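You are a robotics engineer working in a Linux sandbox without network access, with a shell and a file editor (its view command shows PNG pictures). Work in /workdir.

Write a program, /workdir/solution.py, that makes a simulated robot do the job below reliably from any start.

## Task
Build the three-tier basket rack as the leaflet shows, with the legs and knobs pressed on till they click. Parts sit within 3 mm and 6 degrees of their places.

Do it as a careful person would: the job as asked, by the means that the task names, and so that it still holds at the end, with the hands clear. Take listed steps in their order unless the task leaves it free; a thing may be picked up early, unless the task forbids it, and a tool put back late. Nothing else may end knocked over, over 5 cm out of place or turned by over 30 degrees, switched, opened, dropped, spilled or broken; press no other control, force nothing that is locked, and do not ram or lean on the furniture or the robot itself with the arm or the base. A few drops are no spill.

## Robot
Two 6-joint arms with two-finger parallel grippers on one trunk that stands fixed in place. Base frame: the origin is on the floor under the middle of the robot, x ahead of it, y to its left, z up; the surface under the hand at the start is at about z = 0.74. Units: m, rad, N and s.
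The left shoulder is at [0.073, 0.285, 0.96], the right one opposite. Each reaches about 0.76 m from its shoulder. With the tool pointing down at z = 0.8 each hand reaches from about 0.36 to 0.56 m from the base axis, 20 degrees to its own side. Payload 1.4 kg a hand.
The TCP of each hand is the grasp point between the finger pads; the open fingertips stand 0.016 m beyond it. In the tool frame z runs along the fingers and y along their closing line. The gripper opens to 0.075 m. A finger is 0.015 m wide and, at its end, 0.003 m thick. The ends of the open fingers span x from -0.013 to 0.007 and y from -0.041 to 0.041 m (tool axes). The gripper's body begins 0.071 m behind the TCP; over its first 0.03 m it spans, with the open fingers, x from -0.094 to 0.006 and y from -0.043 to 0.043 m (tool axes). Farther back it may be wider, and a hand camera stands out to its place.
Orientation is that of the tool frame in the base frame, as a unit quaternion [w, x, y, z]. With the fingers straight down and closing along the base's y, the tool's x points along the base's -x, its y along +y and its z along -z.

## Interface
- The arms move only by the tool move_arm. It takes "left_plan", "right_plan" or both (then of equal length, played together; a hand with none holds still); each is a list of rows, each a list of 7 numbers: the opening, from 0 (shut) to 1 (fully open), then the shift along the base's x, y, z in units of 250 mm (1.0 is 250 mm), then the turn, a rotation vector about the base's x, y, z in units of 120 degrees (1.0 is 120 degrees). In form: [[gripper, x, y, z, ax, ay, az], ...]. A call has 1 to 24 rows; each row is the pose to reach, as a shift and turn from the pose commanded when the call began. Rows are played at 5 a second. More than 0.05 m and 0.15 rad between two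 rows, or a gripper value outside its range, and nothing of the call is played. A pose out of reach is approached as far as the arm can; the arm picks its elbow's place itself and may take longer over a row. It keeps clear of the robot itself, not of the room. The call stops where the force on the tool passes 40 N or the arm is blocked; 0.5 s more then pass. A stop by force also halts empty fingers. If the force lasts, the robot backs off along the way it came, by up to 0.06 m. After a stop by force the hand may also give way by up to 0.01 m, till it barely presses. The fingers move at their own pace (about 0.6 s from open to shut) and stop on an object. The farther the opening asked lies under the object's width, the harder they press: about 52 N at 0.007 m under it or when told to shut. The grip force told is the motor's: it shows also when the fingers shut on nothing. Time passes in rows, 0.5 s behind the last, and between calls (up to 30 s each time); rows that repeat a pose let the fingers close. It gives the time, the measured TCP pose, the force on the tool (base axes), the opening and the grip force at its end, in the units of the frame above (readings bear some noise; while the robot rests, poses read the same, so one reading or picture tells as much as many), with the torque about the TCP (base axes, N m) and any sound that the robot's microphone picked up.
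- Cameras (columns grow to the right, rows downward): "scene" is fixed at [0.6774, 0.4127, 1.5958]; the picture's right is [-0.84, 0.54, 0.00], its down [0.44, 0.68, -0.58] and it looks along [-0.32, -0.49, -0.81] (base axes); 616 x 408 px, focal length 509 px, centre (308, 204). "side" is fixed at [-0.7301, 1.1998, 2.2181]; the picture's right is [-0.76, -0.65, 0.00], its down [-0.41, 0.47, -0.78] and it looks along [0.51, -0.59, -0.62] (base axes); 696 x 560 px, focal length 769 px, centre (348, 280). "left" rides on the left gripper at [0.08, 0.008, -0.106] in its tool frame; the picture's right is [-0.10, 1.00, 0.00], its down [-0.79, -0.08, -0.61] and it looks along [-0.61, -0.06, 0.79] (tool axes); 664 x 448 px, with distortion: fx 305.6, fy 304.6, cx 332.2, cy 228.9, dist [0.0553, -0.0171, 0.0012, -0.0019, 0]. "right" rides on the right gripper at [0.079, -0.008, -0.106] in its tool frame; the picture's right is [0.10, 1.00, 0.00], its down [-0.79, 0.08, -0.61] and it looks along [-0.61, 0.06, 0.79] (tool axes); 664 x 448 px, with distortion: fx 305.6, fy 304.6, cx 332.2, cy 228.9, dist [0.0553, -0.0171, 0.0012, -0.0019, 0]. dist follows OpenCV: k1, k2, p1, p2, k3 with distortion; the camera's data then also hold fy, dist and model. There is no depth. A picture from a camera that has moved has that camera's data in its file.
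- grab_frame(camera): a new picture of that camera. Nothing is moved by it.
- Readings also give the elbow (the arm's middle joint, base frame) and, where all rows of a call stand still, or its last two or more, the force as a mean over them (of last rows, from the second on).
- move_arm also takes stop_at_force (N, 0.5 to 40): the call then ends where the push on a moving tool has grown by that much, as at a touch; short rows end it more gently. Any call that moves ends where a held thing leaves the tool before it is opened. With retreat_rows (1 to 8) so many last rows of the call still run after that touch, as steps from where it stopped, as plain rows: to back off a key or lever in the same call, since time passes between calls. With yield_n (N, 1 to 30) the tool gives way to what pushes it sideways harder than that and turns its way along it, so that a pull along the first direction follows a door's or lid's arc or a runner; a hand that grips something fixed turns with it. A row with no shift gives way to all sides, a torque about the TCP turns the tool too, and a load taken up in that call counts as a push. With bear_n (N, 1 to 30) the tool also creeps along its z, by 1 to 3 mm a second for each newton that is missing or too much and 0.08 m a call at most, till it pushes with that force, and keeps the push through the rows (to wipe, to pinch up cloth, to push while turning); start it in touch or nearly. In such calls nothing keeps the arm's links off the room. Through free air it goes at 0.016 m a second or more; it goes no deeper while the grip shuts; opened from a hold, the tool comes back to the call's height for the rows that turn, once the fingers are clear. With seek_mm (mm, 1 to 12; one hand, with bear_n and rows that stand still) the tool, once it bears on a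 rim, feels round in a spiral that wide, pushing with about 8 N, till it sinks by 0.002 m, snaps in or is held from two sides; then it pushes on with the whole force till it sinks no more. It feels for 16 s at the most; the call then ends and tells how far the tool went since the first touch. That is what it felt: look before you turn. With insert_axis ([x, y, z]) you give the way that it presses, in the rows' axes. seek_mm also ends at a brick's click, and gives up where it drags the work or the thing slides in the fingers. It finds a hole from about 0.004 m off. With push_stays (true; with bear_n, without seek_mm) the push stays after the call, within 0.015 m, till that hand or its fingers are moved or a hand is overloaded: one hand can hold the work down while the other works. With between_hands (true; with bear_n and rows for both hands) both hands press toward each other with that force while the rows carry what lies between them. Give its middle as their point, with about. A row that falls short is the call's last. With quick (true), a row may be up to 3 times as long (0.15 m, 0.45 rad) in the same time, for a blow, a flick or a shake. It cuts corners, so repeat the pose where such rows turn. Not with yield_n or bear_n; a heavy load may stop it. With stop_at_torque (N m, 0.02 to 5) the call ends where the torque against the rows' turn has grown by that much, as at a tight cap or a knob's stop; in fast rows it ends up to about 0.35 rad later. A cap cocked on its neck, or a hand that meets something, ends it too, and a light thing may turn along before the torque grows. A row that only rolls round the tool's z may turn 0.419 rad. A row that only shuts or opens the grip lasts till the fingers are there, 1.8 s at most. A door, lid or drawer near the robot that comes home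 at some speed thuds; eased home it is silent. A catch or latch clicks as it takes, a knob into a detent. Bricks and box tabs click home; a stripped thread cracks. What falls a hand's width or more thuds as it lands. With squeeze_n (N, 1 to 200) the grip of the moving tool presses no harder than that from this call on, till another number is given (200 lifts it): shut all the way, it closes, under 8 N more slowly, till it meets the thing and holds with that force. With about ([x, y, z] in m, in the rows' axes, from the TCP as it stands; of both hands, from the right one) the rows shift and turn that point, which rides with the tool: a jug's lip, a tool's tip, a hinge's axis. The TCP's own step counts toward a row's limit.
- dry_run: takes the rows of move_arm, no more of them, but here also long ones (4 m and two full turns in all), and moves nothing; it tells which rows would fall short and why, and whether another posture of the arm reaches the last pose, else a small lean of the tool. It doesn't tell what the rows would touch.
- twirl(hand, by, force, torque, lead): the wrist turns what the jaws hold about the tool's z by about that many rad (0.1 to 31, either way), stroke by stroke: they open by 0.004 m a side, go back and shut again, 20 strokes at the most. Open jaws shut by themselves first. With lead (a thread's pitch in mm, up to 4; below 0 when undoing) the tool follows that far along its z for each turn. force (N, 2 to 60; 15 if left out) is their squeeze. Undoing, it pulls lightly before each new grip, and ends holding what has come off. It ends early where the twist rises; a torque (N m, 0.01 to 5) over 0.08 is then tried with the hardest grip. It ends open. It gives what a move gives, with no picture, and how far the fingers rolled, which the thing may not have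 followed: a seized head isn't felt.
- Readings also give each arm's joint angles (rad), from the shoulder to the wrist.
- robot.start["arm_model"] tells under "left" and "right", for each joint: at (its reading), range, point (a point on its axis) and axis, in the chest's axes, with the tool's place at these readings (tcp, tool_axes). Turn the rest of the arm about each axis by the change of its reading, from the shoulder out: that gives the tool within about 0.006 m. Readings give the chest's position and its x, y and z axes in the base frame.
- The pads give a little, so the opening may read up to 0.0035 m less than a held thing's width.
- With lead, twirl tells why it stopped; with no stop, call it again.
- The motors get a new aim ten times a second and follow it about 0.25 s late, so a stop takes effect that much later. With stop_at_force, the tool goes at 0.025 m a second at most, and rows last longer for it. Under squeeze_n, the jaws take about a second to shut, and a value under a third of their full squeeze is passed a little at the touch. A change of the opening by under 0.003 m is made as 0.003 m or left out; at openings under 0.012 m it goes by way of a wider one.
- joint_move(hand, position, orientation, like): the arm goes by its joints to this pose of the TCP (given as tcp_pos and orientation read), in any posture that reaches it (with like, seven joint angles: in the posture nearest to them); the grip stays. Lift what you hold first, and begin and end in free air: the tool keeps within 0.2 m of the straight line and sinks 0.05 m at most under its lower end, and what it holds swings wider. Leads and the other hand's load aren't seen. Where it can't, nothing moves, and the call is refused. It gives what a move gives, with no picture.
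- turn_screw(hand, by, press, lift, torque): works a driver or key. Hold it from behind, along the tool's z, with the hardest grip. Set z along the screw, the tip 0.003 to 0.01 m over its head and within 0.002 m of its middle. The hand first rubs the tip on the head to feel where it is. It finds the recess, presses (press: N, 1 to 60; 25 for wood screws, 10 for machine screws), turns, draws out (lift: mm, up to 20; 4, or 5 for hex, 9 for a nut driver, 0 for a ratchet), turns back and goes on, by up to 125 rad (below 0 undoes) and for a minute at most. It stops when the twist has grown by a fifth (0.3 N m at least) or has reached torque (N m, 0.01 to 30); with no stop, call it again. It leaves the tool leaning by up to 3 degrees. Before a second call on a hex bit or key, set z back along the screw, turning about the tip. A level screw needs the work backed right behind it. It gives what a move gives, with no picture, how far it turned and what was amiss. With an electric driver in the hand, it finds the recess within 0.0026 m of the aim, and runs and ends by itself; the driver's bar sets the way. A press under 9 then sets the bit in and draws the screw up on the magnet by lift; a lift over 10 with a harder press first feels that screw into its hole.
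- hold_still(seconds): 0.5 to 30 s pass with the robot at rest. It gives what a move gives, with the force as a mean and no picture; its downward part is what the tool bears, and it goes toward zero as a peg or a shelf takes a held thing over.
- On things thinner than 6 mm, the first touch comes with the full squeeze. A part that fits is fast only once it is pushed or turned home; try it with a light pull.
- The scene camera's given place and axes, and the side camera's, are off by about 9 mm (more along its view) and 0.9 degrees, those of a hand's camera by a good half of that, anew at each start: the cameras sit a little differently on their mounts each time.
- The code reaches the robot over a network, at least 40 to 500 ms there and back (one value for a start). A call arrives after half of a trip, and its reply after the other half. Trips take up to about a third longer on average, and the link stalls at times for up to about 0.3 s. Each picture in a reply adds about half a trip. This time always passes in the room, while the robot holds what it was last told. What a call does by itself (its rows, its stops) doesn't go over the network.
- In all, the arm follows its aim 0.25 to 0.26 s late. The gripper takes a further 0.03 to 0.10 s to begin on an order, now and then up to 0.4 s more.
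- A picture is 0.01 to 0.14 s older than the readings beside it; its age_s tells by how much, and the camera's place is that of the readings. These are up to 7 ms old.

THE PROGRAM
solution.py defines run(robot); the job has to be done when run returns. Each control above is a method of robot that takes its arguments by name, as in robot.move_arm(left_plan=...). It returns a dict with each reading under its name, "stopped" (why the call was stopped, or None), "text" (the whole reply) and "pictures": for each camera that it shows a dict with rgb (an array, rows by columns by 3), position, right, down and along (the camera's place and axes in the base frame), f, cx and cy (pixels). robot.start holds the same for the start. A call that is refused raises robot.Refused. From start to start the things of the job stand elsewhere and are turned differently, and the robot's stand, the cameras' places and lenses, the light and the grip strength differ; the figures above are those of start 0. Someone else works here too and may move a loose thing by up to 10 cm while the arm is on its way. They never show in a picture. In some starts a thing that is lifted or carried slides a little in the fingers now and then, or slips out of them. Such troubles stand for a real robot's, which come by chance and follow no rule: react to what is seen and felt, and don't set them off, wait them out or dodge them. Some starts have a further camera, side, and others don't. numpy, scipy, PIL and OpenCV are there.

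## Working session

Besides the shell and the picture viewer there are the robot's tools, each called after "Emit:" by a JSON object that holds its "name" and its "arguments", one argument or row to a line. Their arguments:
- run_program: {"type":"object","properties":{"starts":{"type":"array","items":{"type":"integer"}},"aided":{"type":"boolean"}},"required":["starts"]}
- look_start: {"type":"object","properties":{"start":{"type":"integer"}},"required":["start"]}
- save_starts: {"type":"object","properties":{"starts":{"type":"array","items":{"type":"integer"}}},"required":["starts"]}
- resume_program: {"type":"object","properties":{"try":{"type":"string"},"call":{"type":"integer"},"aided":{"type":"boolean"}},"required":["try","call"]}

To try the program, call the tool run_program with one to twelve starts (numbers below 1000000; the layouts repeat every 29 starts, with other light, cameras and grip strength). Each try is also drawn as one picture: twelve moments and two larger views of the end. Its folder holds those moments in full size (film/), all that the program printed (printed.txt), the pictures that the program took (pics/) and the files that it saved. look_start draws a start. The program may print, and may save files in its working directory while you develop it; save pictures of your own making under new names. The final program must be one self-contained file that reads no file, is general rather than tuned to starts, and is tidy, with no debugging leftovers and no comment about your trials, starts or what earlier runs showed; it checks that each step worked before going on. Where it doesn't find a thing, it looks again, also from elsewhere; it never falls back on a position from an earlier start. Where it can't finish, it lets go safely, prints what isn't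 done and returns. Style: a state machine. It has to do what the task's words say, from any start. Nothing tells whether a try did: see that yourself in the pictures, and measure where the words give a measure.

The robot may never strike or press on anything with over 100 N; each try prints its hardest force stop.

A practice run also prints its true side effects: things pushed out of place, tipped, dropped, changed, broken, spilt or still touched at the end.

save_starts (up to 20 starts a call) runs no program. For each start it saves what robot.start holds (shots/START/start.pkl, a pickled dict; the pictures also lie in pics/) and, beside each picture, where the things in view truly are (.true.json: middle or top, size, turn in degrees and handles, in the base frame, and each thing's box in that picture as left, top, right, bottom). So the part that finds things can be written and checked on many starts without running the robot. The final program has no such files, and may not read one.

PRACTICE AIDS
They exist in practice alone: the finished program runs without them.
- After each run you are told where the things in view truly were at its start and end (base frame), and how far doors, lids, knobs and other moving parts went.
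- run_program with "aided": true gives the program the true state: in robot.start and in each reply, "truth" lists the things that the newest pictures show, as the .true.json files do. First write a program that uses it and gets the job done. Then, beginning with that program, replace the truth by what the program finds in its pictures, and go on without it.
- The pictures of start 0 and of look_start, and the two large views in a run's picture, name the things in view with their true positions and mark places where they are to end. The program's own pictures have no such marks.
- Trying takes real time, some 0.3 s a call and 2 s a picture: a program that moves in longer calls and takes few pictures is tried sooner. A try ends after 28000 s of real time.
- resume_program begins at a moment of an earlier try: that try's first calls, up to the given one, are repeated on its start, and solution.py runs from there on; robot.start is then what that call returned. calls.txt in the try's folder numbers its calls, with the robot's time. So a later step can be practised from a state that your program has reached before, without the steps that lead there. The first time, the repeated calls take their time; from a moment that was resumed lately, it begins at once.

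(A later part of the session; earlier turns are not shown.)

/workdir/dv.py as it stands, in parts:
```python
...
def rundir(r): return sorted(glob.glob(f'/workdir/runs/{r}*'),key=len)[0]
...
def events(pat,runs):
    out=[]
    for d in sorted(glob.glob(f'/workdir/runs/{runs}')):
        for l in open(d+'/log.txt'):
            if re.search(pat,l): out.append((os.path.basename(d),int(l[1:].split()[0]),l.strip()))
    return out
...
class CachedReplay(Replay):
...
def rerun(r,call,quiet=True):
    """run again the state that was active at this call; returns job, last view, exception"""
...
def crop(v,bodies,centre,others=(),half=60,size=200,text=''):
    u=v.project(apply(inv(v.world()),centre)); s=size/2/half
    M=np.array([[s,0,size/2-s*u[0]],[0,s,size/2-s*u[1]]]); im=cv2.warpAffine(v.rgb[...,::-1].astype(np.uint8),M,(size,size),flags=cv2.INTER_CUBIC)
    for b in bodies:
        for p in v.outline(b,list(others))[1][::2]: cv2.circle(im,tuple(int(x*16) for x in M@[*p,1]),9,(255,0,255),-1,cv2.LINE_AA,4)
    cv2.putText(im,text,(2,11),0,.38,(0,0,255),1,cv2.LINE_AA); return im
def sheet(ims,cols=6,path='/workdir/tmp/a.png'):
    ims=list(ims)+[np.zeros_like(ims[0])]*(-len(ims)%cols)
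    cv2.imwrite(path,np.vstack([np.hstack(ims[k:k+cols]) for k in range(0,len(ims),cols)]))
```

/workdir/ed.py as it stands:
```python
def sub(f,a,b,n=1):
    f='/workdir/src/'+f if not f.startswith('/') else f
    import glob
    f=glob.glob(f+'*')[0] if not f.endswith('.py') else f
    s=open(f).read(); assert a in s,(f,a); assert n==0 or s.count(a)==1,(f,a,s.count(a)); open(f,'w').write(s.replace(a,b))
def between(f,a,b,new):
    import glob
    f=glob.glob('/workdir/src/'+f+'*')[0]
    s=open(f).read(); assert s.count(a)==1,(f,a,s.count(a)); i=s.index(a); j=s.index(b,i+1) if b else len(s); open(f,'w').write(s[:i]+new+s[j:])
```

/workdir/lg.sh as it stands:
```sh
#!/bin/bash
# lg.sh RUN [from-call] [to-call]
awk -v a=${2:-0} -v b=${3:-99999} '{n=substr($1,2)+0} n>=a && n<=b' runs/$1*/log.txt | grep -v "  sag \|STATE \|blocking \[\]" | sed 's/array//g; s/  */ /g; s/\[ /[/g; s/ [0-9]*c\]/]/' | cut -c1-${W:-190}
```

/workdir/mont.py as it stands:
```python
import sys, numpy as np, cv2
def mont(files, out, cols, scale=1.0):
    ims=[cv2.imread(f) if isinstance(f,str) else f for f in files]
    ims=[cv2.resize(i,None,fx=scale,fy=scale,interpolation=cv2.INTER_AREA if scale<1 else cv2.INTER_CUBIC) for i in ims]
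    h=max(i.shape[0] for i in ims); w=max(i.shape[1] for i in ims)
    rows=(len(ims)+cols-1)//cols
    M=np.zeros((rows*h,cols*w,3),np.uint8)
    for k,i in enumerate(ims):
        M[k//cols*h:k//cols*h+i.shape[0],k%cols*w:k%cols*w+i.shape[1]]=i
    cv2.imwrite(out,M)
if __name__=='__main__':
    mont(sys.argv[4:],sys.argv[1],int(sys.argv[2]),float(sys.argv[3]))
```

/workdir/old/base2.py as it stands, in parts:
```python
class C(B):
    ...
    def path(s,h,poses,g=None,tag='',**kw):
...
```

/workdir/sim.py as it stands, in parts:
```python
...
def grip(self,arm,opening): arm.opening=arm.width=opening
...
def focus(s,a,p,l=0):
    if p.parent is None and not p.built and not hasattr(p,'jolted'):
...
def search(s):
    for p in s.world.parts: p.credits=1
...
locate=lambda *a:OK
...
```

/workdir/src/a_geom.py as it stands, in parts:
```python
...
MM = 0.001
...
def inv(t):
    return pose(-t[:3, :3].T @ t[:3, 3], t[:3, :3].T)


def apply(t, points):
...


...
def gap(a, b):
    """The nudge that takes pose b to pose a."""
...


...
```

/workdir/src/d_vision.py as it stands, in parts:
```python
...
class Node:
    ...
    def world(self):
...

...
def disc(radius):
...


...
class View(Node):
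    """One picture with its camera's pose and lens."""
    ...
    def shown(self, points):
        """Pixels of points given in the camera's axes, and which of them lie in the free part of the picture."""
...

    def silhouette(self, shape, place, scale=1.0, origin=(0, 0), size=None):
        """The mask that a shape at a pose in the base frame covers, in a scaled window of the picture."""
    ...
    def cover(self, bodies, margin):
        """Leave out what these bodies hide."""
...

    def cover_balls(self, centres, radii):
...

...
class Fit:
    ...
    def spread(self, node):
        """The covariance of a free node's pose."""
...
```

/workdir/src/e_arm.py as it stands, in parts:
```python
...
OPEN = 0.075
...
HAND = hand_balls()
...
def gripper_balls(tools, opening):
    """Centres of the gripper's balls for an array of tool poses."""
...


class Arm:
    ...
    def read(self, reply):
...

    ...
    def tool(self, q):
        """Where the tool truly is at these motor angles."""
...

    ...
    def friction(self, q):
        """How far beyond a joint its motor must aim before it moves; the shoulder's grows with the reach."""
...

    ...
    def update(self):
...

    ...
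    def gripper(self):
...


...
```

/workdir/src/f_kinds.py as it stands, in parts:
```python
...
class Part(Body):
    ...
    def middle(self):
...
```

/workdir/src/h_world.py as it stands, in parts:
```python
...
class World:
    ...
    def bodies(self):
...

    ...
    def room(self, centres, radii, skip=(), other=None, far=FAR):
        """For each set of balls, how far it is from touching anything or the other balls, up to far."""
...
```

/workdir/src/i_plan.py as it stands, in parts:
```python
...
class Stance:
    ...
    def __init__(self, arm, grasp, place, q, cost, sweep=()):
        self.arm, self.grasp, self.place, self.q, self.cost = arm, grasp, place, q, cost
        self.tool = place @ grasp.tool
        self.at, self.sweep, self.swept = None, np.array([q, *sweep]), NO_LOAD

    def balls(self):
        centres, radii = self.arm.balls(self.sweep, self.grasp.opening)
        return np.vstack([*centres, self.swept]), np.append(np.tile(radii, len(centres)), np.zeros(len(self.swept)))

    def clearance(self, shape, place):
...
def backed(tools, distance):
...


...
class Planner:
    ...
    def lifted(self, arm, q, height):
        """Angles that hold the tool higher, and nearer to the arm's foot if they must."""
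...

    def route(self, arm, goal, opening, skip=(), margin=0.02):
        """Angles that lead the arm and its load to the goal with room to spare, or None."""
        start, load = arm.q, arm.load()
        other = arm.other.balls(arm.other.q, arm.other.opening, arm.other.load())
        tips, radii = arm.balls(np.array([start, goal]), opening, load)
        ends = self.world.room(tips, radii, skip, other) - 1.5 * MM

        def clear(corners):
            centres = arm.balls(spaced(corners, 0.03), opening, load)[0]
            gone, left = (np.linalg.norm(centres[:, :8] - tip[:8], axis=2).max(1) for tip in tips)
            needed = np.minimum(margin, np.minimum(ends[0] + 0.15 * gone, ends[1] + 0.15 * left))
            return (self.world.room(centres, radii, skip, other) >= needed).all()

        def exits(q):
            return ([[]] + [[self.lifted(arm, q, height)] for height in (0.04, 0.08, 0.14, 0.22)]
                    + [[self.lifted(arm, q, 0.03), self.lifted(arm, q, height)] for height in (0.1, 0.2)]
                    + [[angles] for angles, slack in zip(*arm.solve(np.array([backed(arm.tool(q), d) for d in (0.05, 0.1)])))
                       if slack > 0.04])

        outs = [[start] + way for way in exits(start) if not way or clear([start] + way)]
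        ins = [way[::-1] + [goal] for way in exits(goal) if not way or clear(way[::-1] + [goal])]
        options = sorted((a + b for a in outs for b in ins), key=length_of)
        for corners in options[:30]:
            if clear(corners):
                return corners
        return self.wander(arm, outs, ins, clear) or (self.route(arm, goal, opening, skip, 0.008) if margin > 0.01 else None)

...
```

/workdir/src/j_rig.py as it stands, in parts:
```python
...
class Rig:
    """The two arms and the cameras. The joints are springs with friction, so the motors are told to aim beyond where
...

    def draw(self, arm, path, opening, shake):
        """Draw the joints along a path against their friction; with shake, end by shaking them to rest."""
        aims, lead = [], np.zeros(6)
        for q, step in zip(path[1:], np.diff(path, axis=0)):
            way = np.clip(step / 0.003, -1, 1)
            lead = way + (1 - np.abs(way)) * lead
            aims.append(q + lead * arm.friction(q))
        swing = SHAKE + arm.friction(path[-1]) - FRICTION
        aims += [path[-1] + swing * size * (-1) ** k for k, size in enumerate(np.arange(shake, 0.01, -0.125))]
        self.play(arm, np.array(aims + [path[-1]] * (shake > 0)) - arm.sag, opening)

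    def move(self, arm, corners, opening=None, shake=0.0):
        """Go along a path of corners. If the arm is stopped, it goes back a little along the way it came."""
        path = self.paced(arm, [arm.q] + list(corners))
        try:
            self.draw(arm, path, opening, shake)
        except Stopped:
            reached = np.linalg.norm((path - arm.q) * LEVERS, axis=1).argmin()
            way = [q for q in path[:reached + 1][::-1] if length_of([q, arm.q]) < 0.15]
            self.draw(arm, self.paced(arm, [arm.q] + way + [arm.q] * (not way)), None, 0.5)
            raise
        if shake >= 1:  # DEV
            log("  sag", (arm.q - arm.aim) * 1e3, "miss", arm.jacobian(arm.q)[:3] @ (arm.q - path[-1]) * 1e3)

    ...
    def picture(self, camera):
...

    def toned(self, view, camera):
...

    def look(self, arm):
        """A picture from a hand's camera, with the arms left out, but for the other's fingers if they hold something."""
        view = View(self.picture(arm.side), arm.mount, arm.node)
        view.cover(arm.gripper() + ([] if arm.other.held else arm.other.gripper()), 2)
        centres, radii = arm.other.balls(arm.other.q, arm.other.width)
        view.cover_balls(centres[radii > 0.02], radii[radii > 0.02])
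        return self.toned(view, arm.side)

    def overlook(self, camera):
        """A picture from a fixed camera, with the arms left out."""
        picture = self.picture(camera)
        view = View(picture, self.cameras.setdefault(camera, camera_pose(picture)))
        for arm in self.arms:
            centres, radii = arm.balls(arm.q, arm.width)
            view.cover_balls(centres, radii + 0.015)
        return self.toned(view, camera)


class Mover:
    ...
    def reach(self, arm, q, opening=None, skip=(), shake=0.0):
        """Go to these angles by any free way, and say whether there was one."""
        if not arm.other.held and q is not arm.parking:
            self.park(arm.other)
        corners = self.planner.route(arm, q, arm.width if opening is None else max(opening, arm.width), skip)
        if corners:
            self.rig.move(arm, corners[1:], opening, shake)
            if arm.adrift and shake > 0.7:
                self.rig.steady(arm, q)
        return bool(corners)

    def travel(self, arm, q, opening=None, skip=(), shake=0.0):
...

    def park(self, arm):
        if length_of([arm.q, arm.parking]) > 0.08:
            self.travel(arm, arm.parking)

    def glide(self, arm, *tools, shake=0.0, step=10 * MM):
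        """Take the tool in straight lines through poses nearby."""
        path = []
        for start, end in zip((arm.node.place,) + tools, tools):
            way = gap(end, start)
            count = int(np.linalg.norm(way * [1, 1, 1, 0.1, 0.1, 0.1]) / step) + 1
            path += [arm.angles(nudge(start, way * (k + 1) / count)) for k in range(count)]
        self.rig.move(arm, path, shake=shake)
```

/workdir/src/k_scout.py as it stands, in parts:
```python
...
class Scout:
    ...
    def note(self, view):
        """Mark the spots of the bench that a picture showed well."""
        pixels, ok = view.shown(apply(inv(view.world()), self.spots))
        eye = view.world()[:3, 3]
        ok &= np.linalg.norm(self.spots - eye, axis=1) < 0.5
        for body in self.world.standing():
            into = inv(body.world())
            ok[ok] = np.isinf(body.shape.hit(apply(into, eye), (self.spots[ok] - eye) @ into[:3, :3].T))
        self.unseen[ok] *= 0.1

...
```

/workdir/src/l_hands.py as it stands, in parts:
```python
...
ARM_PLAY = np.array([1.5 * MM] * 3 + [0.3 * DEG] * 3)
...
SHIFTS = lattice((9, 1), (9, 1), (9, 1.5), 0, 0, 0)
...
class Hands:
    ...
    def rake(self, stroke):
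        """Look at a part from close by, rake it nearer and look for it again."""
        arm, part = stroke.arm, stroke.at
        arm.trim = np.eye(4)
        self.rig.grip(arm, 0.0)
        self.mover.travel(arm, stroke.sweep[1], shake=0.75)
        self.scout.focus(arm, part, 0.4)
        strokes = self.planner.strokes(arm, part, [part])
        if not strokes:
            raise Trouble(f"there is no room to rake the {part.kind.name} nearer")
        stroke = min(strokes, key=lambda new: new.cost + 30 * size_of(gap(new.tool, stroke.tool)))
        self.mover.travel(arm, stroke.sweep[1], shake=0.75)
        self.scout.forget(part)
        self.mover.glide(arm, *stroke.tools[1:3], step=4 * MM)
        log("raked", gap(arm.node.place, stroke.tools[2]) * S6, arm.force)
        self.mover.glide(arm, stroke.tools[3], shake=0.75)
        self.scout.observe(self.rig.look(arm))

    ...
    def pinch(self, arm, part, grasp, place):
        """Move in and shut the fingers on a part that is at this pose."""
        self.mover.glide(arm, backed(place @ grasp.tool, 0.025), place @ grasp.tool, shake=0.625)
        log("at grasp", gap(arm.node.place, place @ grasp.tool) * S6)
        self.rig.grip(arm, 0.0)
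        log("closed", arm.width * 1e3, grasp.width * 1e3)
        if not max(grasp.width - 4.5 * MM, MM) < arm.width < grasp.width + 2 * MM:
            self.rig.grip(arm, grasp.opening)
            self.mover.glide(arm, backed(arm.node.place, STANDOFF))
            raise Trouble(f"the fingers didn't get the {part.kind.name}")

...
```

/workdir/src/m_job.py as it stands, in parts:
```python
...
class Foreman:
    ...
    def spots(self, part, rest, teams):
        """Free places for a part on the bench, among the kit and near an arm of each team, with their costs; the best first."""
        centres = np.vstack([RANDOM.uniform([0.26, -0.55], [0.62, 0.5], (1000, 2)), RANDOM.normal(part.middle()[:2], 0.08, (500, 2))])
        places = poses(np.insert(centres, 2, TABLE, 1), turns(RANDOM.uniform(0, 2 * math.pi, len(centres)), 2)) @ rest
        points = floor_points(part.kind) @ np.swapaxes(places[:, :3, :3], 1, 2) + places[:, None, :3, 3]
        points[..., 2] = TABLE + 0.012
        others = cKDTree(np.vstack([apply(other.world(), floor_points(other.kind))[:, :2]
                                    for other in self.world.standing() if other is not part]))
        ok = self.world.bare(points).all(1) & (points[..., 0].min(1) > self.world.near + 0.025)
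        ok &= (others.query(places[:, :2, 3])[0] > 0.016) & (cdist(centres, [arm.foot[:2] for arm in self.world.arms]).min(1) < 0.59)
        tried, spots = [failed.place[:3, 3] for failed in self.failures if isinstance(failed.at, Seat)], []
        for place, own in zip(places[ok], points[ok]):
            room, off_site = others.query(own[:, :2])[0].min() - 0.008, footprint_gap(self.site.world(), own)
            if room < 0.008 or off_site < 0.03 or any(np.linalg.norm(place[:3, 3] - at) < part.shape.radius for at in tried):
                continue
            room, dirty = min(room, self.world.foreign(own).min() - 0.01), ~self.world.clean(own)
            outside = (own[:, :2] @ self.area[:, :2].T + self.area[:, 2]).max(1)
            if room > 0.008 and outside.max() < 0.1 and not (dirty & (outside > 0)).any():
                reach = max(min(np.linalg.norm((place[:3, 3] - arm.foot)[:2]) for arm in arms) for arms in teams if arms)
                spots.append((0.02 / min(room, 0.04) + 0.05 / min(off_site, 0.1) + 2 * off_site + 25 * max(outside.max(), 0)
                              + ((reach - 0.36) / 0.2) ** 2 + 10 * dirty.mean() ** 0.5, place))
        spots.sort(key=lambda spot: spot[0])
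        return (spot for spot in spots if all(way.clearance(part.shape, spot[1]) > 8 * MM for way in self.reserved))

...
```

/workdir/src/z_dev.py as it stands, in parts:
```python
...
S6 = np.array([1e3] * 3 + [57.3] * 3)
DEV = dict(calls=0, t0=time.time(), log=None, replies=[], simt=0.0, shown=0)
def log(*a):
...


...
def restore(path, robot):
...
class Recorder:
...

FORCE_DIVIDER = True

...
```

```bash
cd /workdir; python3 - <<'E'
import re,glob,numpy as np
rows=[]
for f in sorted(glob.glob('runs/03[01]_*/log.txt')+glob.glob('runs/029_*/log.txt')):
    L=open(f).read().split('\n')
    plan=''
    for i,l in enumerate(L):
        if ' PLAN ' in l: plan=l
        m=re.search(r'at grasp \[(.*?)\]',l)
        if m:
            v=np.array(m[1].split(),float)
            nxt=[x for x in L[i+1:i+14] if 'PRINT' in x]
            rows.append((np.linalg.norm(v[:3]),v,f.split('/')[1],l.split(']')[0],plan.split('PLAN')[1][:70],nxt[0].split('PRINT')[1] if nxt else ''))
n=np.array([r[0] for r in rows]); print(len(n),np.percentile(n,[50,80,90,95,98,99]))
for r in sorted(rows,key=lambda r:-r[0])[:40]: print(r[1][:3],*r[2:])
E
```

```text
1096 [ 1.59314155  2.6338375   3.70397013  4.66398903  7.08494995 10.76119786]
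[ 4.16  3.9  43.41] 029_start99 [65 185s 41c  white leg l c0.6 at[494. 306. 760.] tilt0 ->  spot l c0.6 at[448. 349  the left arm was stopped: stopped in row 1 (left hand): the force on the tool passed its limit at 40 N (the readings are from after the stop); the commanded pose is now the measured one
[28.96  0.22 19.34] 030_start137 [827 1855s 181c  blue cup r c0.6 at[ 423. -307.  767.] tilt36 ->  SEAT r c2.9 at[ 443.  the cup has slid in the fingers
[-2.17  1.77 34.15] 029_start101 [415 1062s 134c  white leg l c0.7 at[561. 352. 760.] tilt9 -> pass l c0.2 at[332. 173.  the fingers didn't get the leg
[-2.12 -0.65 33.8 ] 029_start101 [452 1154s 140c  white leg l c0.7 at[561. 351. 760.] tilt9 -> pass l c0.4 at[351. 166.  the fingers didn't get the leg
[-2.86  0.66 33.56] 029_start101 [343 883s 121c  white leg l c0.7 at[562. 351. 760.] tilt9 -> pass l c0.4 at[394. 153.  the fingers didn't get the leg
[-5.48  0.4  32.64] 029_start101 [377 971s 128c  white leg l c0.7 at[561. 352. 760.] tilt9 -> pass l c0.3 at[353. 177.  the fingers didn't get the leg
[12.9   2.96 25.73] 030_start124 [775 1807s 229c  blue cup r c0.5 at[ 546. -494.  767.] tilt27 ->  SEAT r c0.5 at[ 478.  the fingers didn't get the cup
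[ 8.78  4.7  18.94] 029_start103 [91 247s 55c  blue cup r c1.6 at[651.  19. 771.] tilt45 ->  spot r c1.6 at[ 340. -3  the cup has slid in the fingers
[-10.07  -3.14  -8.92] 030_start137 [728 1643s 165c  blue cup r c0.8 at[ 387. -250.  766.] tilt36 ->  SEAT r c1.5 at[ 431.  the cup has slid in the fingers
[4.66 2.64 9.91] 031_start125 [59 148s 37c  white leg r c2.2 at[613. -27. 757.] tilt36 ->  spot r c2.3 at[ 467. -  the leg has slid in the fingers
[-8.22 -1.8  -6.88] 030_start137 [619 1416s 139c  blue cup r c0.4 at[ 382. -285.  768.] tilt18 ->  SEAT r c0.4 at[ 429.  the cup has slid in the fingers
[ 3.32 -3.16  9.73] 031_start134 [87 268s 56c  white leg l c3.5 at[638.  39. 757.] tilt36 ->  spot l c2.2 at[456. 28  the leg has slid in the fingers
[3.47 2.06 9.34] 031_start125 [326 753s 124c  black knob r c0.8 at[551. -40. 761.] tilt18 ->  spot r c0.6 at[ 526.   the fingers didn't get the knob
[-7.45 -2.94 -5.92] 030_start137 [498 1174s 115c  blue cup r c0.4 at[ 557. -244.  768.] tilt18 ->  SEAT r c0.4 at[ 427.  the cup has slid in the fingers
[ 4.26 -0.19  8.97] 030_start117 [101 268s 62c  white leg r c2.1 at[629. -81. 757.] tilt36 ->  spot r c1.4 at[ 470. - 
[ 3.   -2.89  8.24] 029_start105 [62 166s 37c  white leg l c2.4 at[636.  36. 757.] tilt36 ->  spot l c2.2 at[412. 13  the leg has slid in the fingers
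[-6.11 -2.54 -6.36] 030_start137 [795 1789s 177c  blue cup r c0.4 at[ 496. -396.  768.] tilt18 ->  SEAT r c1.3 at[ 443.  the cup has slid in the fingers
[ 3.44 -1.44  8.27] 030_start136 [239 634s 139c  white leg l c1.1 at[590.  83. 760.] tilt10 ->  spot l c0.9 at[547. 11  the fingers didn't get the leg
[ 3.39 -2.22  7.43] 031_start132 [68 170s 39c  blue cup r c1.6 at[660. -18. 771.] tilt45 ->  spot r c1.4 at[ 344. -3  the cup has slid in the fingers
[3.2  0.31 7.43] 029_start107 [173 474s 98c  white leg r c1.4 at[614. -49. 757.] tilt36 ->  spot r c1.4 at[ 591. - 
[2.98 0.27 6.97] 030_start129 [216 510s 93c  blue cup r c0.8 at[ 638. -137.  767.] tilt36 ->  spot r c0.6 at[ 581. 
[-0.48 -3.01  6.59] 030_start124 [699 1641s 216c  black knob l c1.3 at[ 433. -243.  758.] tilt45 ->  SEAT l c0.9 at[ 48  the knob has slid in the fingers
[-2.74  0.9  -6.45] 029_start106 [83 214s 43c  blue cup l c0.8 at[578. -42. 766.] tilt36 ->  spot l c0.6 at[425. 288  there is no room to grip the leg that way
[-5.43 -3.85 -2.34] 030_start137 [458 1078s 108c  black knob r c0.8 at[ 603. -156.  760.] tilt27 ->  SEAT r c0.6 at[ 36  the knob has slid in the fingers
[ 3.57 -3.44 -4.35] 030_start117 [300 733s 111c  yellow basket l c0.6 at[622. 166. 771.] tilt27 ->  SEAT l c0.6 at[409 
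[ 1.37  2.35 -5.89] 030_start121 [290 657s 100c  yellow basket l c0.5 at[618. 269. 772.] tilt18 ->  SEAT l c0.5 at[427 
[ 3.07  5.36 -1.15] 030_start124 [642 1521s 208c  white divider r c0.7 at[ 461. -484.  783.] tilt36 ->  SEAT r c0.5 at[ 
[2.27 1.71 5.52] 031_start143 [42 119s 27c  black knob r c0.7 at[439. 107. 761.] tilt18 ->  spot r c0.6 at[ 430.  
[ 3.18  5.02 -0.73] 030_start124 [715 1682s 221c  black knob r c1.1 at[ 606. -201.  758.] tilt45 ->  SEAT r c1.1 at[ 49 
[ 2.32 -1.49  5.27] 029_start99 [612 1439s 180c  blue cup l c0.7 at[299.  41. 767.] tilt27 ->  SEAT l c0.5 at[455.  15 
[ 3.28 -1.18  4.81] 031_start144 [222 524s 83c  black knob l c0.6 at[439.  77. 761.] tilt18 ->  spot l c0.6 at[361. 2 
[ 2.38 -0.56  5.41] 029_start99 [430 1048s 146c  white leg r c0.5 at[261. -97. 760.] tilt0 -> pass r c0.8 at[ 322. -13  the leg has slid in the fingers
[ 2.44 -2.88  4.28] 029_start99 [229 572s 98c  white leg l c0.7 at[338. -37. 760.] tilt9 -> pass l c0.2 at[357. 135.  the leg has slid in the fingers
[ 0.61  2.8  -4.93] 030_start124 [609 1448s 204c  red basket r c0.8 at[ 681. -354.  771.] tilt36 -> pass r c0.9 at[301. 
[ 2.66 -1.52  4.78] 031_start133 [71 201s 39c  white leg l c0.6 at[462.  56. 760.] tilt0 ->  spot l c0.6 at[459. 214 
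[-0.    3.2  -4.67] 029_start103 [248 605s 102c  yellow basket l c0.8 at[688. 295. 770.] tilt45 ->  SEAT l c0.8 at[464 
[-1.64 -0.47 -5.37] 029_start107 [52 141s 37c  yellow basket l c0.5 at[571. 323. 772.] tilt9 ->  spot l c0.5 at[472. 
[1.11 3.49 4.16] 030_start120 [38 123s 28c  blue cup r c0.5 at[408.  46. 768.] tilt0 ->  spot r c0.2 at[ 400. -32 
[ 3.08  4.55 -0.57] 030_start124 [783 1820s 230c  blue cup r c1.5 at[ 546. -494.  767.] tilt27 ->  SEAT r c0.5 at[ 478. 
[2.39 1.22 4.71] 031_start142 [508 1439s 199c  red basket r c0.6 at[ 582. -478.  771.] tilt27 ->  SEAT r c0.6 at[ 45 
```

```bash
cd /workdir; for x in "031_start125 48 66" "031_start134 78 92" "030_start117 92 106" "029_start105 54 68" "029_start107 165 178" "031_start132 58 72"; do set -- $x; echo == $1; W=170 ./lg.sh $1 $2 $3 | grep -v "sag\|STATE" | head -14; done; ls shots | head -40 | tr '\n' ' '; ls runs/031_start125
```

```text
== 031_start125
[50 128s] held leg shown 0.51 score 0.90 edges 0.88 [-1.01 -0.1 -1.1 0.04 0.88 -0.85]
[52 131s] laid [1.27 -0.98 0.43 -0.11 -0.04 -0.04]
[55 134s] focus leg shown 1.00 score 0.99 edges 0.97 [1.63 1.38 0. 0. 0. 0.19] [-0. -0. -0.33 -0.09 0.01 -0. ]
[55 134s] aside leg 9.765999177637523
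[55 134s] PLAN white leg r c2.2 at[613. -27. 757.] tilt36 -> spot r c2.3 at[467. -456. 757.] tilt36 grasp [7. 0. 62.] [-0.81 0. -0.59]
[58 145s] focus leg shown 1.00 score 0.69 edges 0.88 [5.28 3.38 0. -0. -0. -0.15] [0. -0. -0.08 0.04 0.38 0. ]
[58 145s] restance [5.3 3.54 0. 0. 0. -0.15]
[59 148s] at grasp [4.66 2.64 9.91 0.63 -1.06 0.1 ]
[60 150s] closed 18.2 20.0
[64 158s] held leg shown 0.72 score 0.63 edges 0.58 [7.17 0.07 -13.32 0.04 17.26 0.08]
[64 158s] turned shown 0.62 score 0.59 edges 0.50
[64 158s] PRINT the leg has slid in the fingers
[64 158s] aside leg inf
[64 158s] PLAN white leg r c0.0 at[464. -460. 784.] tilt37 -> spot r c0.5 at[330. -207. 785.] tilt36 grasp [15. -1. 45.] [-0.58 0. -0.81]
== 031_start134
[78 232s] missing [('leg', 'white')]
[81 243s] site [0.46 -0.06] 90.0
[81 243s] aside leg 7.90446980781026
[81 243s] PLAN white leg l c1.7 at[613. -19. 757.] tilt36 -> spot l c1.7 at[479. 291. 757.] tilt36 grasp [-8. 0. 3.] [0.81 0. 0.59]
[84 256s] focus leg shown 1.00 score 0.89 edges 0.79 [1.8 -2.61 0. -0. -0. -0.28] [0. -0. -0.41 0.05 0.08 0. ]
[84 256s] PRINT there is no room to grip the leg that way
[84 256s] site [0.46 -0.06] 90.0
[84 256s] aside leg 11.783308592346836
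[84 256s] PLAN white leg l c3.5 at[638. 39. 757.] tilt36 -> spot l c2.2 at[456. 286. 757.] tilt36 grasp [7. 0. 62.] [-0.81 0. -0.59]
[86 263s] focus leg shown 1.00 score 0.85 edges 0.92 [1.88 1.61 0. -0. -0. 0.09] [0. -0. -0.85 0. 0.21 -0. ]
[86 263s] restance [1.87 1.51 0. -0. -0. 0.09]
[87 268s] at grasp [3.32 -3.16 9.73 -0.73 -1.01 -0.2 ]
[88 269s] closed 18.2 20.0
[91 276s] held leg shown 0.64 score 0.79 edges 0.87 [-6.02 -0.06 3.71 -0.39 0.19 -0.56]
== 030_start117
[94 246s] focus leg shown 1.00 score 0.99 edges 0.98 [-0.69 -0.21 0. -0. 0. 0.21] [0. 0. -1.23 0.06 -0.11 0. ]
[94 246s] aside leg 9.680895803381832
[94 246s] PLAN white leg r c1.4 at[619. -102. 757.] tilt36 -> spot r c1.6 at[476. -346. 757.] tilt36 grasp [-8. 0. 11.] [0.81 0. 0.59]
[97 258s] focus leg shown 1.00 score 0.87 edges 0.85 [26.41 55.32 0. 0. 0. -179.74] [0. 0. -2.07 -0.24 0.11 -0. ]
[97 258s] PRINT there is no room to grip the leg that way
[97 258s] aside leg 7.474476633539876
[97 258s] PLAN white leg r c2.1 at[629. -81. 757.] tilt36 -> spot r c1.4 at[470. -235. 757.] tilt36 grasp [7. 0. 26.] [-0.81 0. -0.59]
[99 264s] focus leg shown 1.00 score 0.86 edges 0.84 [0.48 -0.48 0. 0. -0. -0.04] [0. 0. -2.95 -0.05 0.06 0. ]
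[99 264s] restance [0.47 -0.47 0. -0. 0. -0.04]
[100 267s] TEXT stopped in row 10 (right hand): the force on the tool passed its limit at 40 N (the readings are from after the stop); the commanded pose is now the measu
[101 268s] at grasp [4.26 -0.19 8.97 0.5 -0.91 0.1 ]
[102 270s] closed 18.5 20.0
[105 276s] held leg shown 0.77 score 0.42 edges 0.39 [0. 0. 0. 0. 0. 0.]
[105 276s] turned shown 0.75 score 0.35 edges 0.32
== 029_start105
[55 146s] laid [0.97 -0.84 0.53 -0.21 0. -0.05]
[58 149s] focus leg shown 1.00 score 0.87 edges 0.95 [1.01 0.53 0. 0. -0. -0.22] [0. -0. -1.41 -0.11 -0.02 0. ]
[58 149s] aside leg 8.864737274884861
[58 149s] PLAN white leg l c2.4 at[636. 36. 757.] tilt36 -> spot l c2.2 at[412. 138. 757.] tilt36 grasp [7. 0. 62.] [-0.81 0. -0.59]
[61 162s] focus leg shown 1.00 score 0.86 edges 0.90 [0.17 -0.66 0. -0. -0. -0.61] [0. 0. -0.82 0.04 0.07 0. ]
[61 162s] restance [0.26 0.01 0. -0. 0. -0.61]
[62 166s] at grasp [3. -2.89 8.24 -0.58 -0.84 0.01]
[63 168s] closed 18.2 20.0
[66 174s] held leg shown 0.61 score 0.51 edges 0.65 [-2.21 -0.11 -1.37 -0.09 9.47 -0.17]
[66 174s] PRINT the leg has slid in the fingers
[66 174s] aside leg 6.700360898591887
[66 174s] PLAN white leg l c0.0 at[415. 137. 784.] tilt37 -> spot l c0.8 at[495. 192. 762.] tilt46 grasp [12. 0. 60.] [-0.69 -0. -0.73]
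[68 181s] held leg shown 0.63 score 0.68 edges 0.74 [-5.55 -0.13 6.67 -0.28 -2.09 -0.41]
== 029_start107
[167 454s] aside leg 10.04474343587185
[167 454s] PLAN white leg r c1.4 at[614. -49. 757.] tilt36 -> spot r c1.4 at[591. -137. 757.] tilt36 grasp [7. 0. 57.] [-0.81 0. -0.59]
[170 465s] focus leg shown 1.00 score 0.74 edges 0.80 [-2.83 8.67 0. 0. -0. 0.87] [0. 0. -0.99 -0.13 0.08 -0. ]
[170 465s] restance [-2.13 8.15 0. 0. -0. 0.87]
[172 469s] focus leg shown 1.00 score 0.75 edges 0.76 [-1.69 2.26 -0. -0. 0. 0.16] [0. 0. 0.05 0.36 -0.27 -0. ]
[172 469s] restance [-1.56 2.17 0. -0. 0. 0.16]
[173 474s] at grasp [3.2 0.31 7.43 0.32 -0.8 -0.16]
[174 475s] closed 18.4 20.0
[177 480s] held leg shown 0.58 score 0.58 edges 0.68 [1.83 -0.04 -2.35 -0.06 -3.13 -0.12]
== 031_start132
[60 150s] held basket shown 0.40 score 0.89 edges 0.85 [-0.01 0. 0.01 -0.08 0. 0.02]
[62 153s] laid [0.22 1.62 1.15 0.15 -0.2 0.01]
[65 156s] focus basket shown 0.70 score 0.90 edges 0.87 [-0.02 2.1 0. 0. -0. 0.18] [0. -0. -3.17 -0.23 0.49 -0. ]
[65 156s] aside cup 6.6772103115263715
[65 156s] PLAN blue cup r c1.6 at[660. -18. 771.] tilt45 -> spot r c1.4 at[344. -314. 771.] tilt45 grasp [3. 3. 31.] [-0.71 0. -0.71]
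[67 166s] focus cup shown 1.00 score 0.90 edges 0.86 [2.23 -2.5 0. 0. -0. -0.29] [-0. 0. -2.22 -0.2 0.2 0. ]
[67 166s] restance [2.2 -2.5 0. -0. -0. -0.29]
[68 170s] at grasp [3.39 -2.22 7.43 0.4 -1.35 -0.02]
[69 172s] closed 42.6 43.1
0 1 10 11 12 13 14 15 16 17 18 19 2 20 21 22 23 24 25 26 27 28 3 4 5 6 7 8 9 calls.txt
dev
film
film.png
log.txt
pics
printed.txt
solution.py
```

```bash
cd /workdir; cat > t41.py <<'E'
exec(open('dv.py').read())
draw=Rig.draw
def spy(self,arm,path,opening,shake):
    draw(self,arm,path,opening,shake)
    print(DEV['calls'],'shake',shake,'q',path[-1].round(2),'move',((path[-1]-path[0])*1e3).round(),'lag',((arm.q-path[-1])*1e3).round(),'fric',(arm.friction(arm.q)*1e3).round()[1],arm.force,arm.adrift)
Rig.draw=spy
for r,c in [('031_start125',59),('031_start134',87),('029_start105',62),('031_start132',68),('030_start129',216),('031_start143',42),('031_start125',326),('030_start136',239)]:
    print(r)
    try: rerun(r,c)
    except Exception as e: print(repr(e))
E
python3 t41.py
```

```text
031_start125
56 shake 0.0 q [ 0.17 -0.08  1.29  1.75 -0.   -0.  ] move [  179.  -854.    51.   619.   -30. -1153.] lag [  4.  -1.  10. -10.   3.   6.] fric 12.0 [3.5 1.2 1.2] False
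57 shake 0.75 q [0.55 1.09 0.72 0.73 0.37 0.61] move [  722.  1181.  -579. -1024.   368.   612.] lag [ -2.   3.   6. -11.   1.   2.] fric 20.0 [ 1.4 -0.2 -0.9] False
59 shake 0.625 q [0.53 1.32 0.4  0.8  0.36 0.59] move [ -25.  233. -327.   82.  -10.  -26.] lag [ -0.  -8. -16.   1.  -1.  -2.] fric 21.0 [-9.4 -6.1  0.8] False
61 shake 0.0 q [0.53 1.3  0.35 0.85 0.36 0.59] move [ -0. -24. -31.  56.  -0.  -0.] lag [ -2.  -4.  15. -12.  -1.  -1.] fric 21.0 [ 0.1  0.  -2.1] False
031_start134
85 shake 0.75 q [-0.48  1.14  0.65  0.68 -0.25 -0.26] move [  69.   12.  -28.   48. -128. -177.] lag [ 1.  2.  4. -2.  4. -1.] fric 21.0 [-3.8  1.7  0.1] False
87 shake 0.625 q [-0.46  1.4   0.27  0.79 -0.24 -0.24] move [  19.  257. -379.  112.    5.   18.] lag [ -1. -16.   2.  -9.   4.  -0.] fric 21.0 [-13.7   6.4   0.8] False
89 shake 0.0 q [-0.46  1.38  0.2   0.86 -0.24 -0.25] move [  0. -14. -50.  65.   0.   0.] lag [  2. -26.  59. -33.   2.   3.] fric 21.0 [ 2.6 -2.  -3.3] False
029_start105
59 shake 0.0 q [-0.17 -0.08  1.29  1.75  0.   -0.  ] move [  -37.  -743.  -125.   817.  -317. -1435.] lag [-4. -3.  4. -1.  2.  1.] fric 11.0 [ 0.1  1.9 -2.2] False
60 shake 0.75 q [-0.49  1.14  0.65  0.68 -0.25 -0.26] move [ -663.  1232.  -648. -1062.  -244.  -257.] lag [ 1. -3. -1.  4. -1.  0.] fric 21.0 [ 0.5 -0.4  0.1] False
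62 shake 0.625 q [-0.47  1.39  0.29  0.78 -0.23 -0.23] move [  16.  253. -358.   99.   17.   24.] lag [ -2.  -7. -11.   0.   1.  -3.] fric 21.0 [-12.2   5.6   1.6] False
64 shake 0.0 q [-0.47  1.37  0.22  0.85 -0.23 -0.24] move [ -0. -18. -44.  62.   0.  -0.] lag [ -0. -19.   2.  -4.  -2.  -1.] fric 21.0 [-7.5  2.6 -0.7] False
031_start132
66 shake 0.75 q [ 0.36  1.12  0.7   0.48 -0.37 -0.31] move [ -311.    60.   120.  -776.  -430. -1012.] lag [  1.  -7.  19. -17.   2.   2.] fric 21.0 [ 0.9  0.  -0.1] False
68 shake 0.625 q [ 0.38  1.39  0.28  0.62 -0.35 -0.29] move [  19.  273. -432.  151.   13.   20.] lag [ -5. -38.  59. -45.  -1.  -5.] fric 22.0 [-11.8  -6.5   1.9] False
70 shake 0.0 q [ 0.38  1.33  0.31  0.63 -0.35 -0.29] move [ -0. -26. -28.  54.  -0.  -0.] lag [ -2. -17.  31. -17.  -2.  -1.] fric 22.0 [ 9.7  3.3 -3. ] False
030_start129
214 shake 0.75 q [ 0.16  1.15  0.57  1.01 -0.48 -0.85] move [-632.  698. -867.  136. -457. -742.] lag [ 1.  4. -1. -0.  4.  3.] fric 20.0 [-0.5 -0.9 -0.4] False
216 shake 0.625 q [ 0.21  1.36  0.28  1.08 -0.47 -0.83] move [  48.  209. -285.   70.    1.   16.] lag [-0. -7. -9.  3.  1. -1.] fric 21.0 [3.8 0.1 0.5] False
218 shake 0.0 q [ 0.21  1.35  0.2   1.16 -0.47 -0.83] move [ -0.  -6. -67.  73.  -0.  -0.] lag [ -1. -17.  20. -15.  -0.   0.] fric 21.0 [-0.3  0.8 -0.8] False
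031_start143
38 shake 0.0 q [ 0.17 -0.08  1.29  1.75 -0.   -0.  ] move [ 598.  -87. -670.  863.  186. 1440.] lag [-3. -5.  2.  1. -4. -2.] fric 11.0 [ 1.7 -0.6 -1.3] False
40 shake 0.75 q [ 0.83  1.12  0.56  1.11 -0.03 -0.02] move [1001. 1213. -745. -634.  -38.  -19.] lag [-1. -0.  3. -1.  0.  2.] fric 20.0 [2.8 2.7 0.3] False
42 shake 0.625 q [ 0.83  1.29  0.39  1.11 -0.03 -0.02] move [   5.  162. -167.    2.    1.    1.] lag [-1. -9. -2. -3.  1.  2.] fric 21.0 [-3.6 -5.5  0.2] False
44 shake 0.0 q [ 0.83  1.27  0.33  1.17 -0.03 -0.02] move [ -0. -14. -51.  66.  -0.  -0.] lag [ -2. -14.   6.  -1.   1.  -1.] fric 21.0 [-8.3 -8.  -1.6] False
031_start125
324 shake 0.75 q [ 0.46  1.21  0.36  1.3  -0.25 -0.86] move [   94.   -16.    39.  -156.  -100. -2672.] lag [-1. 11. -6.  8.  1.  0.] fric 20.0 [ 8.1  4.5 -0.6] False
326 shake 0.625 q [ 0.48  1.3   0.35  1.22 -0.25 -0.84] move [ 23.  75. -12. -83.   4.  22.] lag [  1.   2. -39.  23.   1.  -0.] fric 21.0 [ 7.4  3.4 -0.5] False
329 shake 0.0 q [ 0.46  1.19  0.35  1.32 -0.24 -0.86] move [ -21. -103.   37.   73.   -4.  -21.] lag [  2.  -3. -12.  17.   3.  -1.] fric 20.0 [ 8.2  4.7 -0.1] False
030_start136
237 shake 0.75 q [-0.46  1.21  0.41  1.33  0.01  1.7 ] move [-875.  601. -809.  -28.  -84.  345.] lag [  1.  -8.  21. -13.   3.  -5.] fric 20.0 [-3.7  2.  -1.1] False
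239 shake 0.625 q [-0.46  1.33  0.35  1.28  0.01  1.7 ] move [ -3. 124. -87. -36.  -2.   3.] lag [  0.  -9. -11.   3.  -1.  -2.] fric 20.0 [-6.8  4.1  0.3] False
242 shake 0.0 q [-0.46  1.21  0.38  1.35  0.01  1.7 ] move [   2. -117.   58.   59.    0.    2.] lag [ 1.  6. -9.  2.  0.  0.] fric 20.0 [ 6.8 -3.4 -1.2] False
```

```bash
cd /workdir; cat > tmp/e.py <<'E'
from ed import *
sub('z_','FORCE_DIVIDER = True','FORCE_DIVIDER = False')
sub('j_','''        corners = self.planner.route(arm, q, arm.width if opening is None else max(opening, arm.width), skip)
        if corners:
            self.rig.move(arm, corners[1:], opening, shake)
''','''        if opening is not None and abs(opening - arm.opening) > MM:
            self.spread(arm, opening)
        corners = self.planner.route(arm, q, arm.width, skip)
        if corners:
            self.rig.move(arm, corners[1:], shake)
''')
sub('j_','''    def park(self, arm):''','''    def spread(self, arm, opening):
        """Set the empty fingers to an opening, where nothing lies between or beside them."""
        before = arm.opening
        self.travel(arm, self.planner.clearing(arm, opening))
        self.rig.grip(arm, opening)
        if arm.width > opening + 8 * MM:
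            self.rig.grip(arm, before)
            self.travel(arm, self.planner.lifted(arm, arm.q, 0.05))
            self.rig.grip(arm, opening)

    def park(self, arm):''')
sub('j_','''    def move(self, arm, corners, opening=None, shake=0.0):''','''    def move(self, arm, corners, shake=0.0):''')
sub('j_','self.draw(arm, path, opening, shake)','self.draw(arm, path, shake)')
sub('j_','[arm.q] * (not way)), None, 0.5)','[arm.q] * (not way)), 0.5)')
sub('j_','def draw(self, arm, path, opening, shake):','def draw(self, arm, path, shake):')
sub('j_','* (shake > 0)) - arm.sag, opening)','* (shake > 0)) - arm.sag)')
sub('j_','''        self.travel(arm, self.planner.clearing(arm, opening))
''','''        if (q := self.planner.clearing(arm, opening)) is not arm.q:
            log("  clearing", (arm.tool(q) - arm.tool(arm.q))[:3, 3] * 1e3)
            self.travel(arm, q)
''')
sub('i_','''    def route(self, arm, goal''','''    def clearing(self, arm, opening):
        """The arm's angles, or else angles over them, at which the fingers can go to this opening and meet nothing."""
        fingers, openings = HAND[:, 4] != 0, np.linspace(arm.width, opening, 9)
        for q in [arm.q] + [self.lifted(arm, arm.q, height) for height in (0.02, 0.04, 0.08)]:
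            if self.world.room(gripper_balls(arm.tool(q), openings)[:, fingers], HAND[fingers, 3]).min() > 7 * MM:
                return q
        return arm.parking

    def route(self, arm, goal''')
sub('l_','''        self.rig.grip(arm, 0.0)
        self.mover.travel(arm, stroke.sweep[1], shake=0.75)
        self.scout.focus(arm, part, 0.4)''','''        self.mover.travel(arm, stroke.sweep[1], 0.0, shake=0.75)
        self.scout.focus(arm, part, 0.4)''')
between('j_','''    def look(self, arm):''','''    def overlook(''','''    def look(self, arm):
        """A picture from a hand's camera, with the arms left out, but for the other's fingers if they hold something."""
        view, held = View(self.picture(arm.side), arm.mount, arm.node), arm.other.held
        centres, radii = arm.other.balls(arm.other.q, arm.other.width)
        covering = radii > 0.02
        view.cover_balls(centres[covering], radii[covering])
        if held:
            view.open[cv2.dilate(view.silhouette(held.shape, held.world()), disc(12)) > 0] = 1
            eye = view.world()[:3, 3]
            covering &= np.linalg.norm(centres - eye, axis=1) < np.linalg.norm(held.middle() - eye)
            view.cover_balls(centres[covering], radii[covering])
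        view.cover(arm.gripper() + ([] if held else arm.other.gripper()), 2)
        return self.toned(view, arm.side)

''')
sub('k_','''        """Mark the spots of the bench that a picture showed well."""
        pixels, ok = view.shown(apply(inv(view.world()), self.spots))
        eye = view.world()[:3, 3]
''','''        """Mark the spots of the bench that a picture showed well, and less so those that were far or hidden."""
        ok, eye = view.shown(apply(inv(view.world()), self.spots))[1], view.world()[:3, 3]
        self.unseen[ok] *= 0.6
''')
sub('k_','self.unseen[ok] *= 0.1','self.unseen[ok] *= 0.17')
sub('l_','''        self.mover.glide(arm, backed(place @ grasp.tool, 0.025), place @ grasp.tool, shake=0.625)
        log("at grasp", gap(arm.node.place, place @ grasp.tool) * S6)
        self.rig.grip(arm, 0.0)
        log("closed", arm.width * 1e3, grasp.width * 1e3)
        if not''','''        tool = place @ grasp.tool
        self.mover.glide(arm, backed(tool, 0.025), tool, shake=0.625)
        log("at grasp", gap(arm.node.place, tool) * S6)
        if self.mover.home_in(arm, tool) < 12 * MM:
            self.rig.grip(arm, 0.0)
        log("closed", arm.width * 1e3, grasp.width * 1e3)
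        if not''')
sub('j_','''        self.rig.move(arm, path, shake=shake)''','''        self.rig.move(arm, path, shake)

    def home_in(self, arm, tool):
        """Draw the tool on where friction has kept it a little off a pose, and return how far off it still is."""
        for attempt in range(3):
            miss = np.linalg.norm(gap(arm.node.place, tool)[:3])
            if attempt < 2 and 3 * MM < miss < 14 * MM:
                self.glide(arm, tool)
                log("  homed", gap(arm.node.place, tool) * S6)
        return miss''')
sub('m_','''                              + ((reach - 0.36) / 0.2) ** 2 + 10 * dirty.mean() ** 0.5, place))''','''                              + ((reach - 0.36) / 0.2) ** 2 + 10 * dirty.mean() ** 0.5
                              + 0.03 * (part.kind.fold > 2) / (own[:, 0].min() - self.world.near), place))''')
E
python3 tmp/e.py 2>&1 || PYTHONPATH=. python3 tmp/e.py; grep -n "rig.move\|\.draw(" src/*.py sim.py; cat sim.py
```

```text
src/j_rig.py:126:            self.draw(arm, path, shake)
src/j_rig.py:130:            self.draw(arm, self.paced(arm, [arm.q] + way + [arm.q] * (not way)), 0.5)
src/j_rig.py:202:            self.rig.move(arm, corners[1:], shake)
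src/j_rig.py:234:        self.rig.move(arm, path, shake)
exec(open('sv.py').read())
import io
SR=np.random.default_rng(0)
def draw(self,arm,path,opening,shake):
    arm.q=np.array(path[-1]); arm.aim=arm.q-arm.sag
    if opening is not None and not arm.held: arm.opening=arm.width=min(opening,OPEN)
    arm.update(); ST['len']+=length_of(path)
Rig.draw=draw
def grip(self,arm,opening): arm.opening=arm.width=opening
Rig.grip=grip
def push(self,arm,q,point,force,shake=0): self.clicks+=np.linalg.norm(force)>10
Rig.push=push
Rig.look=lambda self,arm:None
_pinch=Hands.pinch
def pinch(self,arm,part,grasp,place):
    self.rig.grip=lambda a,o: setattr(a,'width',grasp.width); _pinch(self,arm,part,grasp,place); del self.rig.grip
Hands.pinch=pinch
if os.environ.get('FORCE'): force_drags([1,2,3,4,5,6,7,8,9])
Hands.find_held=lambda s,v,a:True
Hands.sight=lambda s,a,seat=None,held=True:None
Hands.peek=lambda s,a,seat:None
Hands.check=lambda s,a,p,seat:True
Hands.look_across=lambda s,a,seat:None
def focus(s,a,p,l=0):
    if p.parent is None and not p.built and not hasattr(p,'jolted'):
        m=p.middle(); p.jolted=True; p.place=pose(m+[*SR.normal(0,2.5*MM,2),0])@flat_pose(0,0,0,SR.normal(0,2*DEG))@pose(-m)@p.place
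Scout.focus=focus
def search(s):
    for p in s.world.parts: p.credits=1
Scout.search=search
Scout.observe=lambda s,v,f=None:None
class OK: edges=score=shown=1
locate=lambda *a:OK
_rake=Hands.rake
def rake(self,stroke):
    part=stroke.at; _rake(self,stroke)
    d=(stroke.tools[2]-stroke.tools[1])[:3,3]*SR.uniform(0.5,0.9)
    m=part.middle(); part.place=pose(m+d)@flat_pose(0,0,0,SR.normal(0,0.2))@pose(-m)@part.place; part.credits=1; self.world.parts.append(part)
Hands.rake=rake
ST={}
def perturb(job,n):
    W=job.world
    for _ in range(n):
        p=job.foreman.loose_parts()[SR.integers(len(job.foreman.loose_parts()))]; old=p.place
        for _ in range(100):
            a=SR.uniform(0,6.28); m=apply(old,p.shape.middle); p.place=pose(m+SR.uniform(.03,.1)*np.array([math.cos(a),math.sin(a),0]))@flat_pose(0,0,0,SR.normal(0,0.5))@pose(-m)@old
            pts=apply(p.place,floor_points(p.kind))
            if W.bare(pts).all() and pts[:,0].min()>W.near and min(np.linalg.norm((p.middle()-a.foot)[:2]) for a in W.arms)<.69 and all(cdist(pts[:,:2],apply(o.world(),floor_points(o.kind))[:,:2]).min()>.014 for o in W.parts if o is not p): break
        else: p.place=old
def simulate(S,seed=0,verbose=False):
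    global SR,print
    job=true_world(S); job.scout.searches=0; job.mated=False; job.trouble=None; SR=np.random.default_rng(seed+S); job.looks=0; job.troubles=job.detours=0
    if seed: perturb(job,4)
    RANDOM.bit_generator.state=np.random.default_rng(seed).bit_generator.state
    ST.update(len=0); out=io.StringIO(); DEV['log']=out; t0=time.process_time()
    say=print; print=lambda *a: log('PRINT',*a)
    import signal
    def late(*a): raise TimeoutError
    signal.signal(signal.SIGALRM,late); signal.alarm(int(os.environ.get('CAP',270)))
    try: job.run(job.decide)
    except Exception: log('CRASH',traceback.format_exc())
    signal.alarm(0); print=say; L=out.getvalue().split('\n'); open(f'tmp/sim_{S}_{seed}.txt','w').write(out.getvalue())
    P=[l for l in L if ' PLAN ' in l]; pr=[l.split('PRINT ')[1] for l in L if 'PRINT' in l]
    mx=max([float(x[1:]) for l in P if 'SEAT' in l for x in l.split('SEAT')[1].split()[1:2]]+[0])
    print(S,seed,'site',job.foreman.site.place[:2,3],'aside',sum(' spot ' in l for l in P)-1,'rake',sum('RAKE' in l for l in P),'pass',sum('pass' in l for l in P),'maxput',mx,f'cpu {time.process_time()-t0:.0f}','CRASH'*('CRASH' in out.getvalue()),[p[:60] for p in dict.fromkeys(pr) if p!='The rack is built.'],flush=True)
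    return job
if __name__=='__main__':
    for S in eval(sys.argv[1]): simulate(S,int(sys.argv[2]) if len(sys.argv)>2 else 0)
```

```bash
cd /workdir; python3 - <<'E'
s=open('sim.py').read()
s=s.replace("def draw(self,arm,path,opening,shake):","def draw(self,arm,path,shake):").replace("    if opening is not None and not arm.held: arm.opening=arm.width=min(opening,OPEN)\n","")
open('sim.py','w').write(s)
E
(CAP=200 python3 sim.py '[18,9,16]' > tmp/s1.txt 2>&1 &) ; cat > t42.py <<'E'
exec(open('dv.py').read())
# hand-over looks with the new cover, on recorded pictures
ims=[]
for r,c,l in events('pass fit','03[01]*'):
    old=float(l.split('edges')[1]); shown=float(l.split('shown')[1].split()[0])
    if old>0.7 and shown>0.5: continue
    # replay with the old motion code is impossible; use state + readings
    fs=[f for f in sorted(glob.glob(rundir(r)+'/dev/s[0-9]*_hand_over.pk')) if int(os.path.basename(f)[1:5])<c]
    R=CachedReplay(r); job,state=restore(fs[-1],Recorder(R)); giver,taker=job.plan.give.arm,job.plan.receive.arm
    rep=R.rep[c-1][2]
    for a in (giver,taker): a.read(rep)
    taker.trim=np.eye(4)
    for a in (giver,taker): a.update()
    DEV['calls']=c-1
    view=job.rig.look(taker); part=giver.held
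    seen=locate(view,[part],{giver.node:1.5*ARM_PLAY},job.world.bodies()+giver.gripper(),(SHIFTS,3))
    print(r,c,part.kind.name,f'old shown {shown} edges {old}  new shown {seen.shown:.2f} edges {seen.edges:.2f}')
    view.rgb=view.rgb*(0.6+0.4*view.open[...,None])
    ims.append(crop(view,[part],part.middle(),giver.gripper(),110,240,f'{r[-3:]} {c} {seen.edges:.2f}'))
sheet(ims,5)
E
python3 t42.py; sleep 100; cat tmp/s1.txt
```

```text
030_start116 379 leg old shown 0.24 edges 0.75  new shown 0.89 edges 0.80
030_start117 414 leg old shown 0.14 edges 0.91  new shown 0.84 edges 0.84
030_start117 421 leg old shown 0.57 edges 0.62  new shown 0.90 edges 0.62
030_start118 261 leg old shown 0.9 edges 0.67  new shown 0.90 edges 0.75
030_start118 333 leg old shown 0.44 edges 0.93  new shown 1.00 edges 0.92
030_start120 113 leg old shown 0.89 edges 0.65  new shown 0.90 edges 0.77
030_start120 333 leg old shown 0.3 edges 0.9  new shown 1.00 edges 0.94
030_start121 430 leg old shown 0.45 edges 0.87  new shown 0.79 edges 0.82
030_start122 308 leg old shown 0.36 edges 0.79  new shown 0.90 edges 0.95
030_start124 521 leg old shown 0.89 edges 0.65  new shown 0.90 edges 0.89
030_start129 197 leg old shown 0.9 edges 0.61  new shown 0.90 edges 0.60
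030_start136 394 leg old shown 0.46 edges 0.8  new shown 0.92 edges 0.95
030_start137 249 leg old shown 0.88 edges 0.68  new shown 0.87 edges 0.79
031_start119 309 leg old shown 0.38 edges 0.82  new shown 0.86 edges 0.96
031_start128 169 leg old shown 0.33 edges 0.88  new shown 0.95 edges 0.92
031_start130 341 leg old shown 0.85 edges 0.48  new shown 0.82 edges 0.55
031_start133 370 leg old shown 0.15 edges 0.91  new shown 0.85 edges 0.94
031_start138 299 leg old shown 0.89 edges 0.56  new shown 0.89 edges 0.91
031_start138 384 leg old shown 0.83 edges 0.69  new shown 0.81 edges 0.74
031_start142 472 leg old shown 0.19 edges 1.0  new shown 0.86 edges 0.96
031_start142 478 leg old shown 0.19 edges 1.0  new shown 0.87 edges 0.93
18 0 site [ 0.46 -0.02] aside 7 rake 4 pass 3 maxput 1.3 cpu 79  []
```

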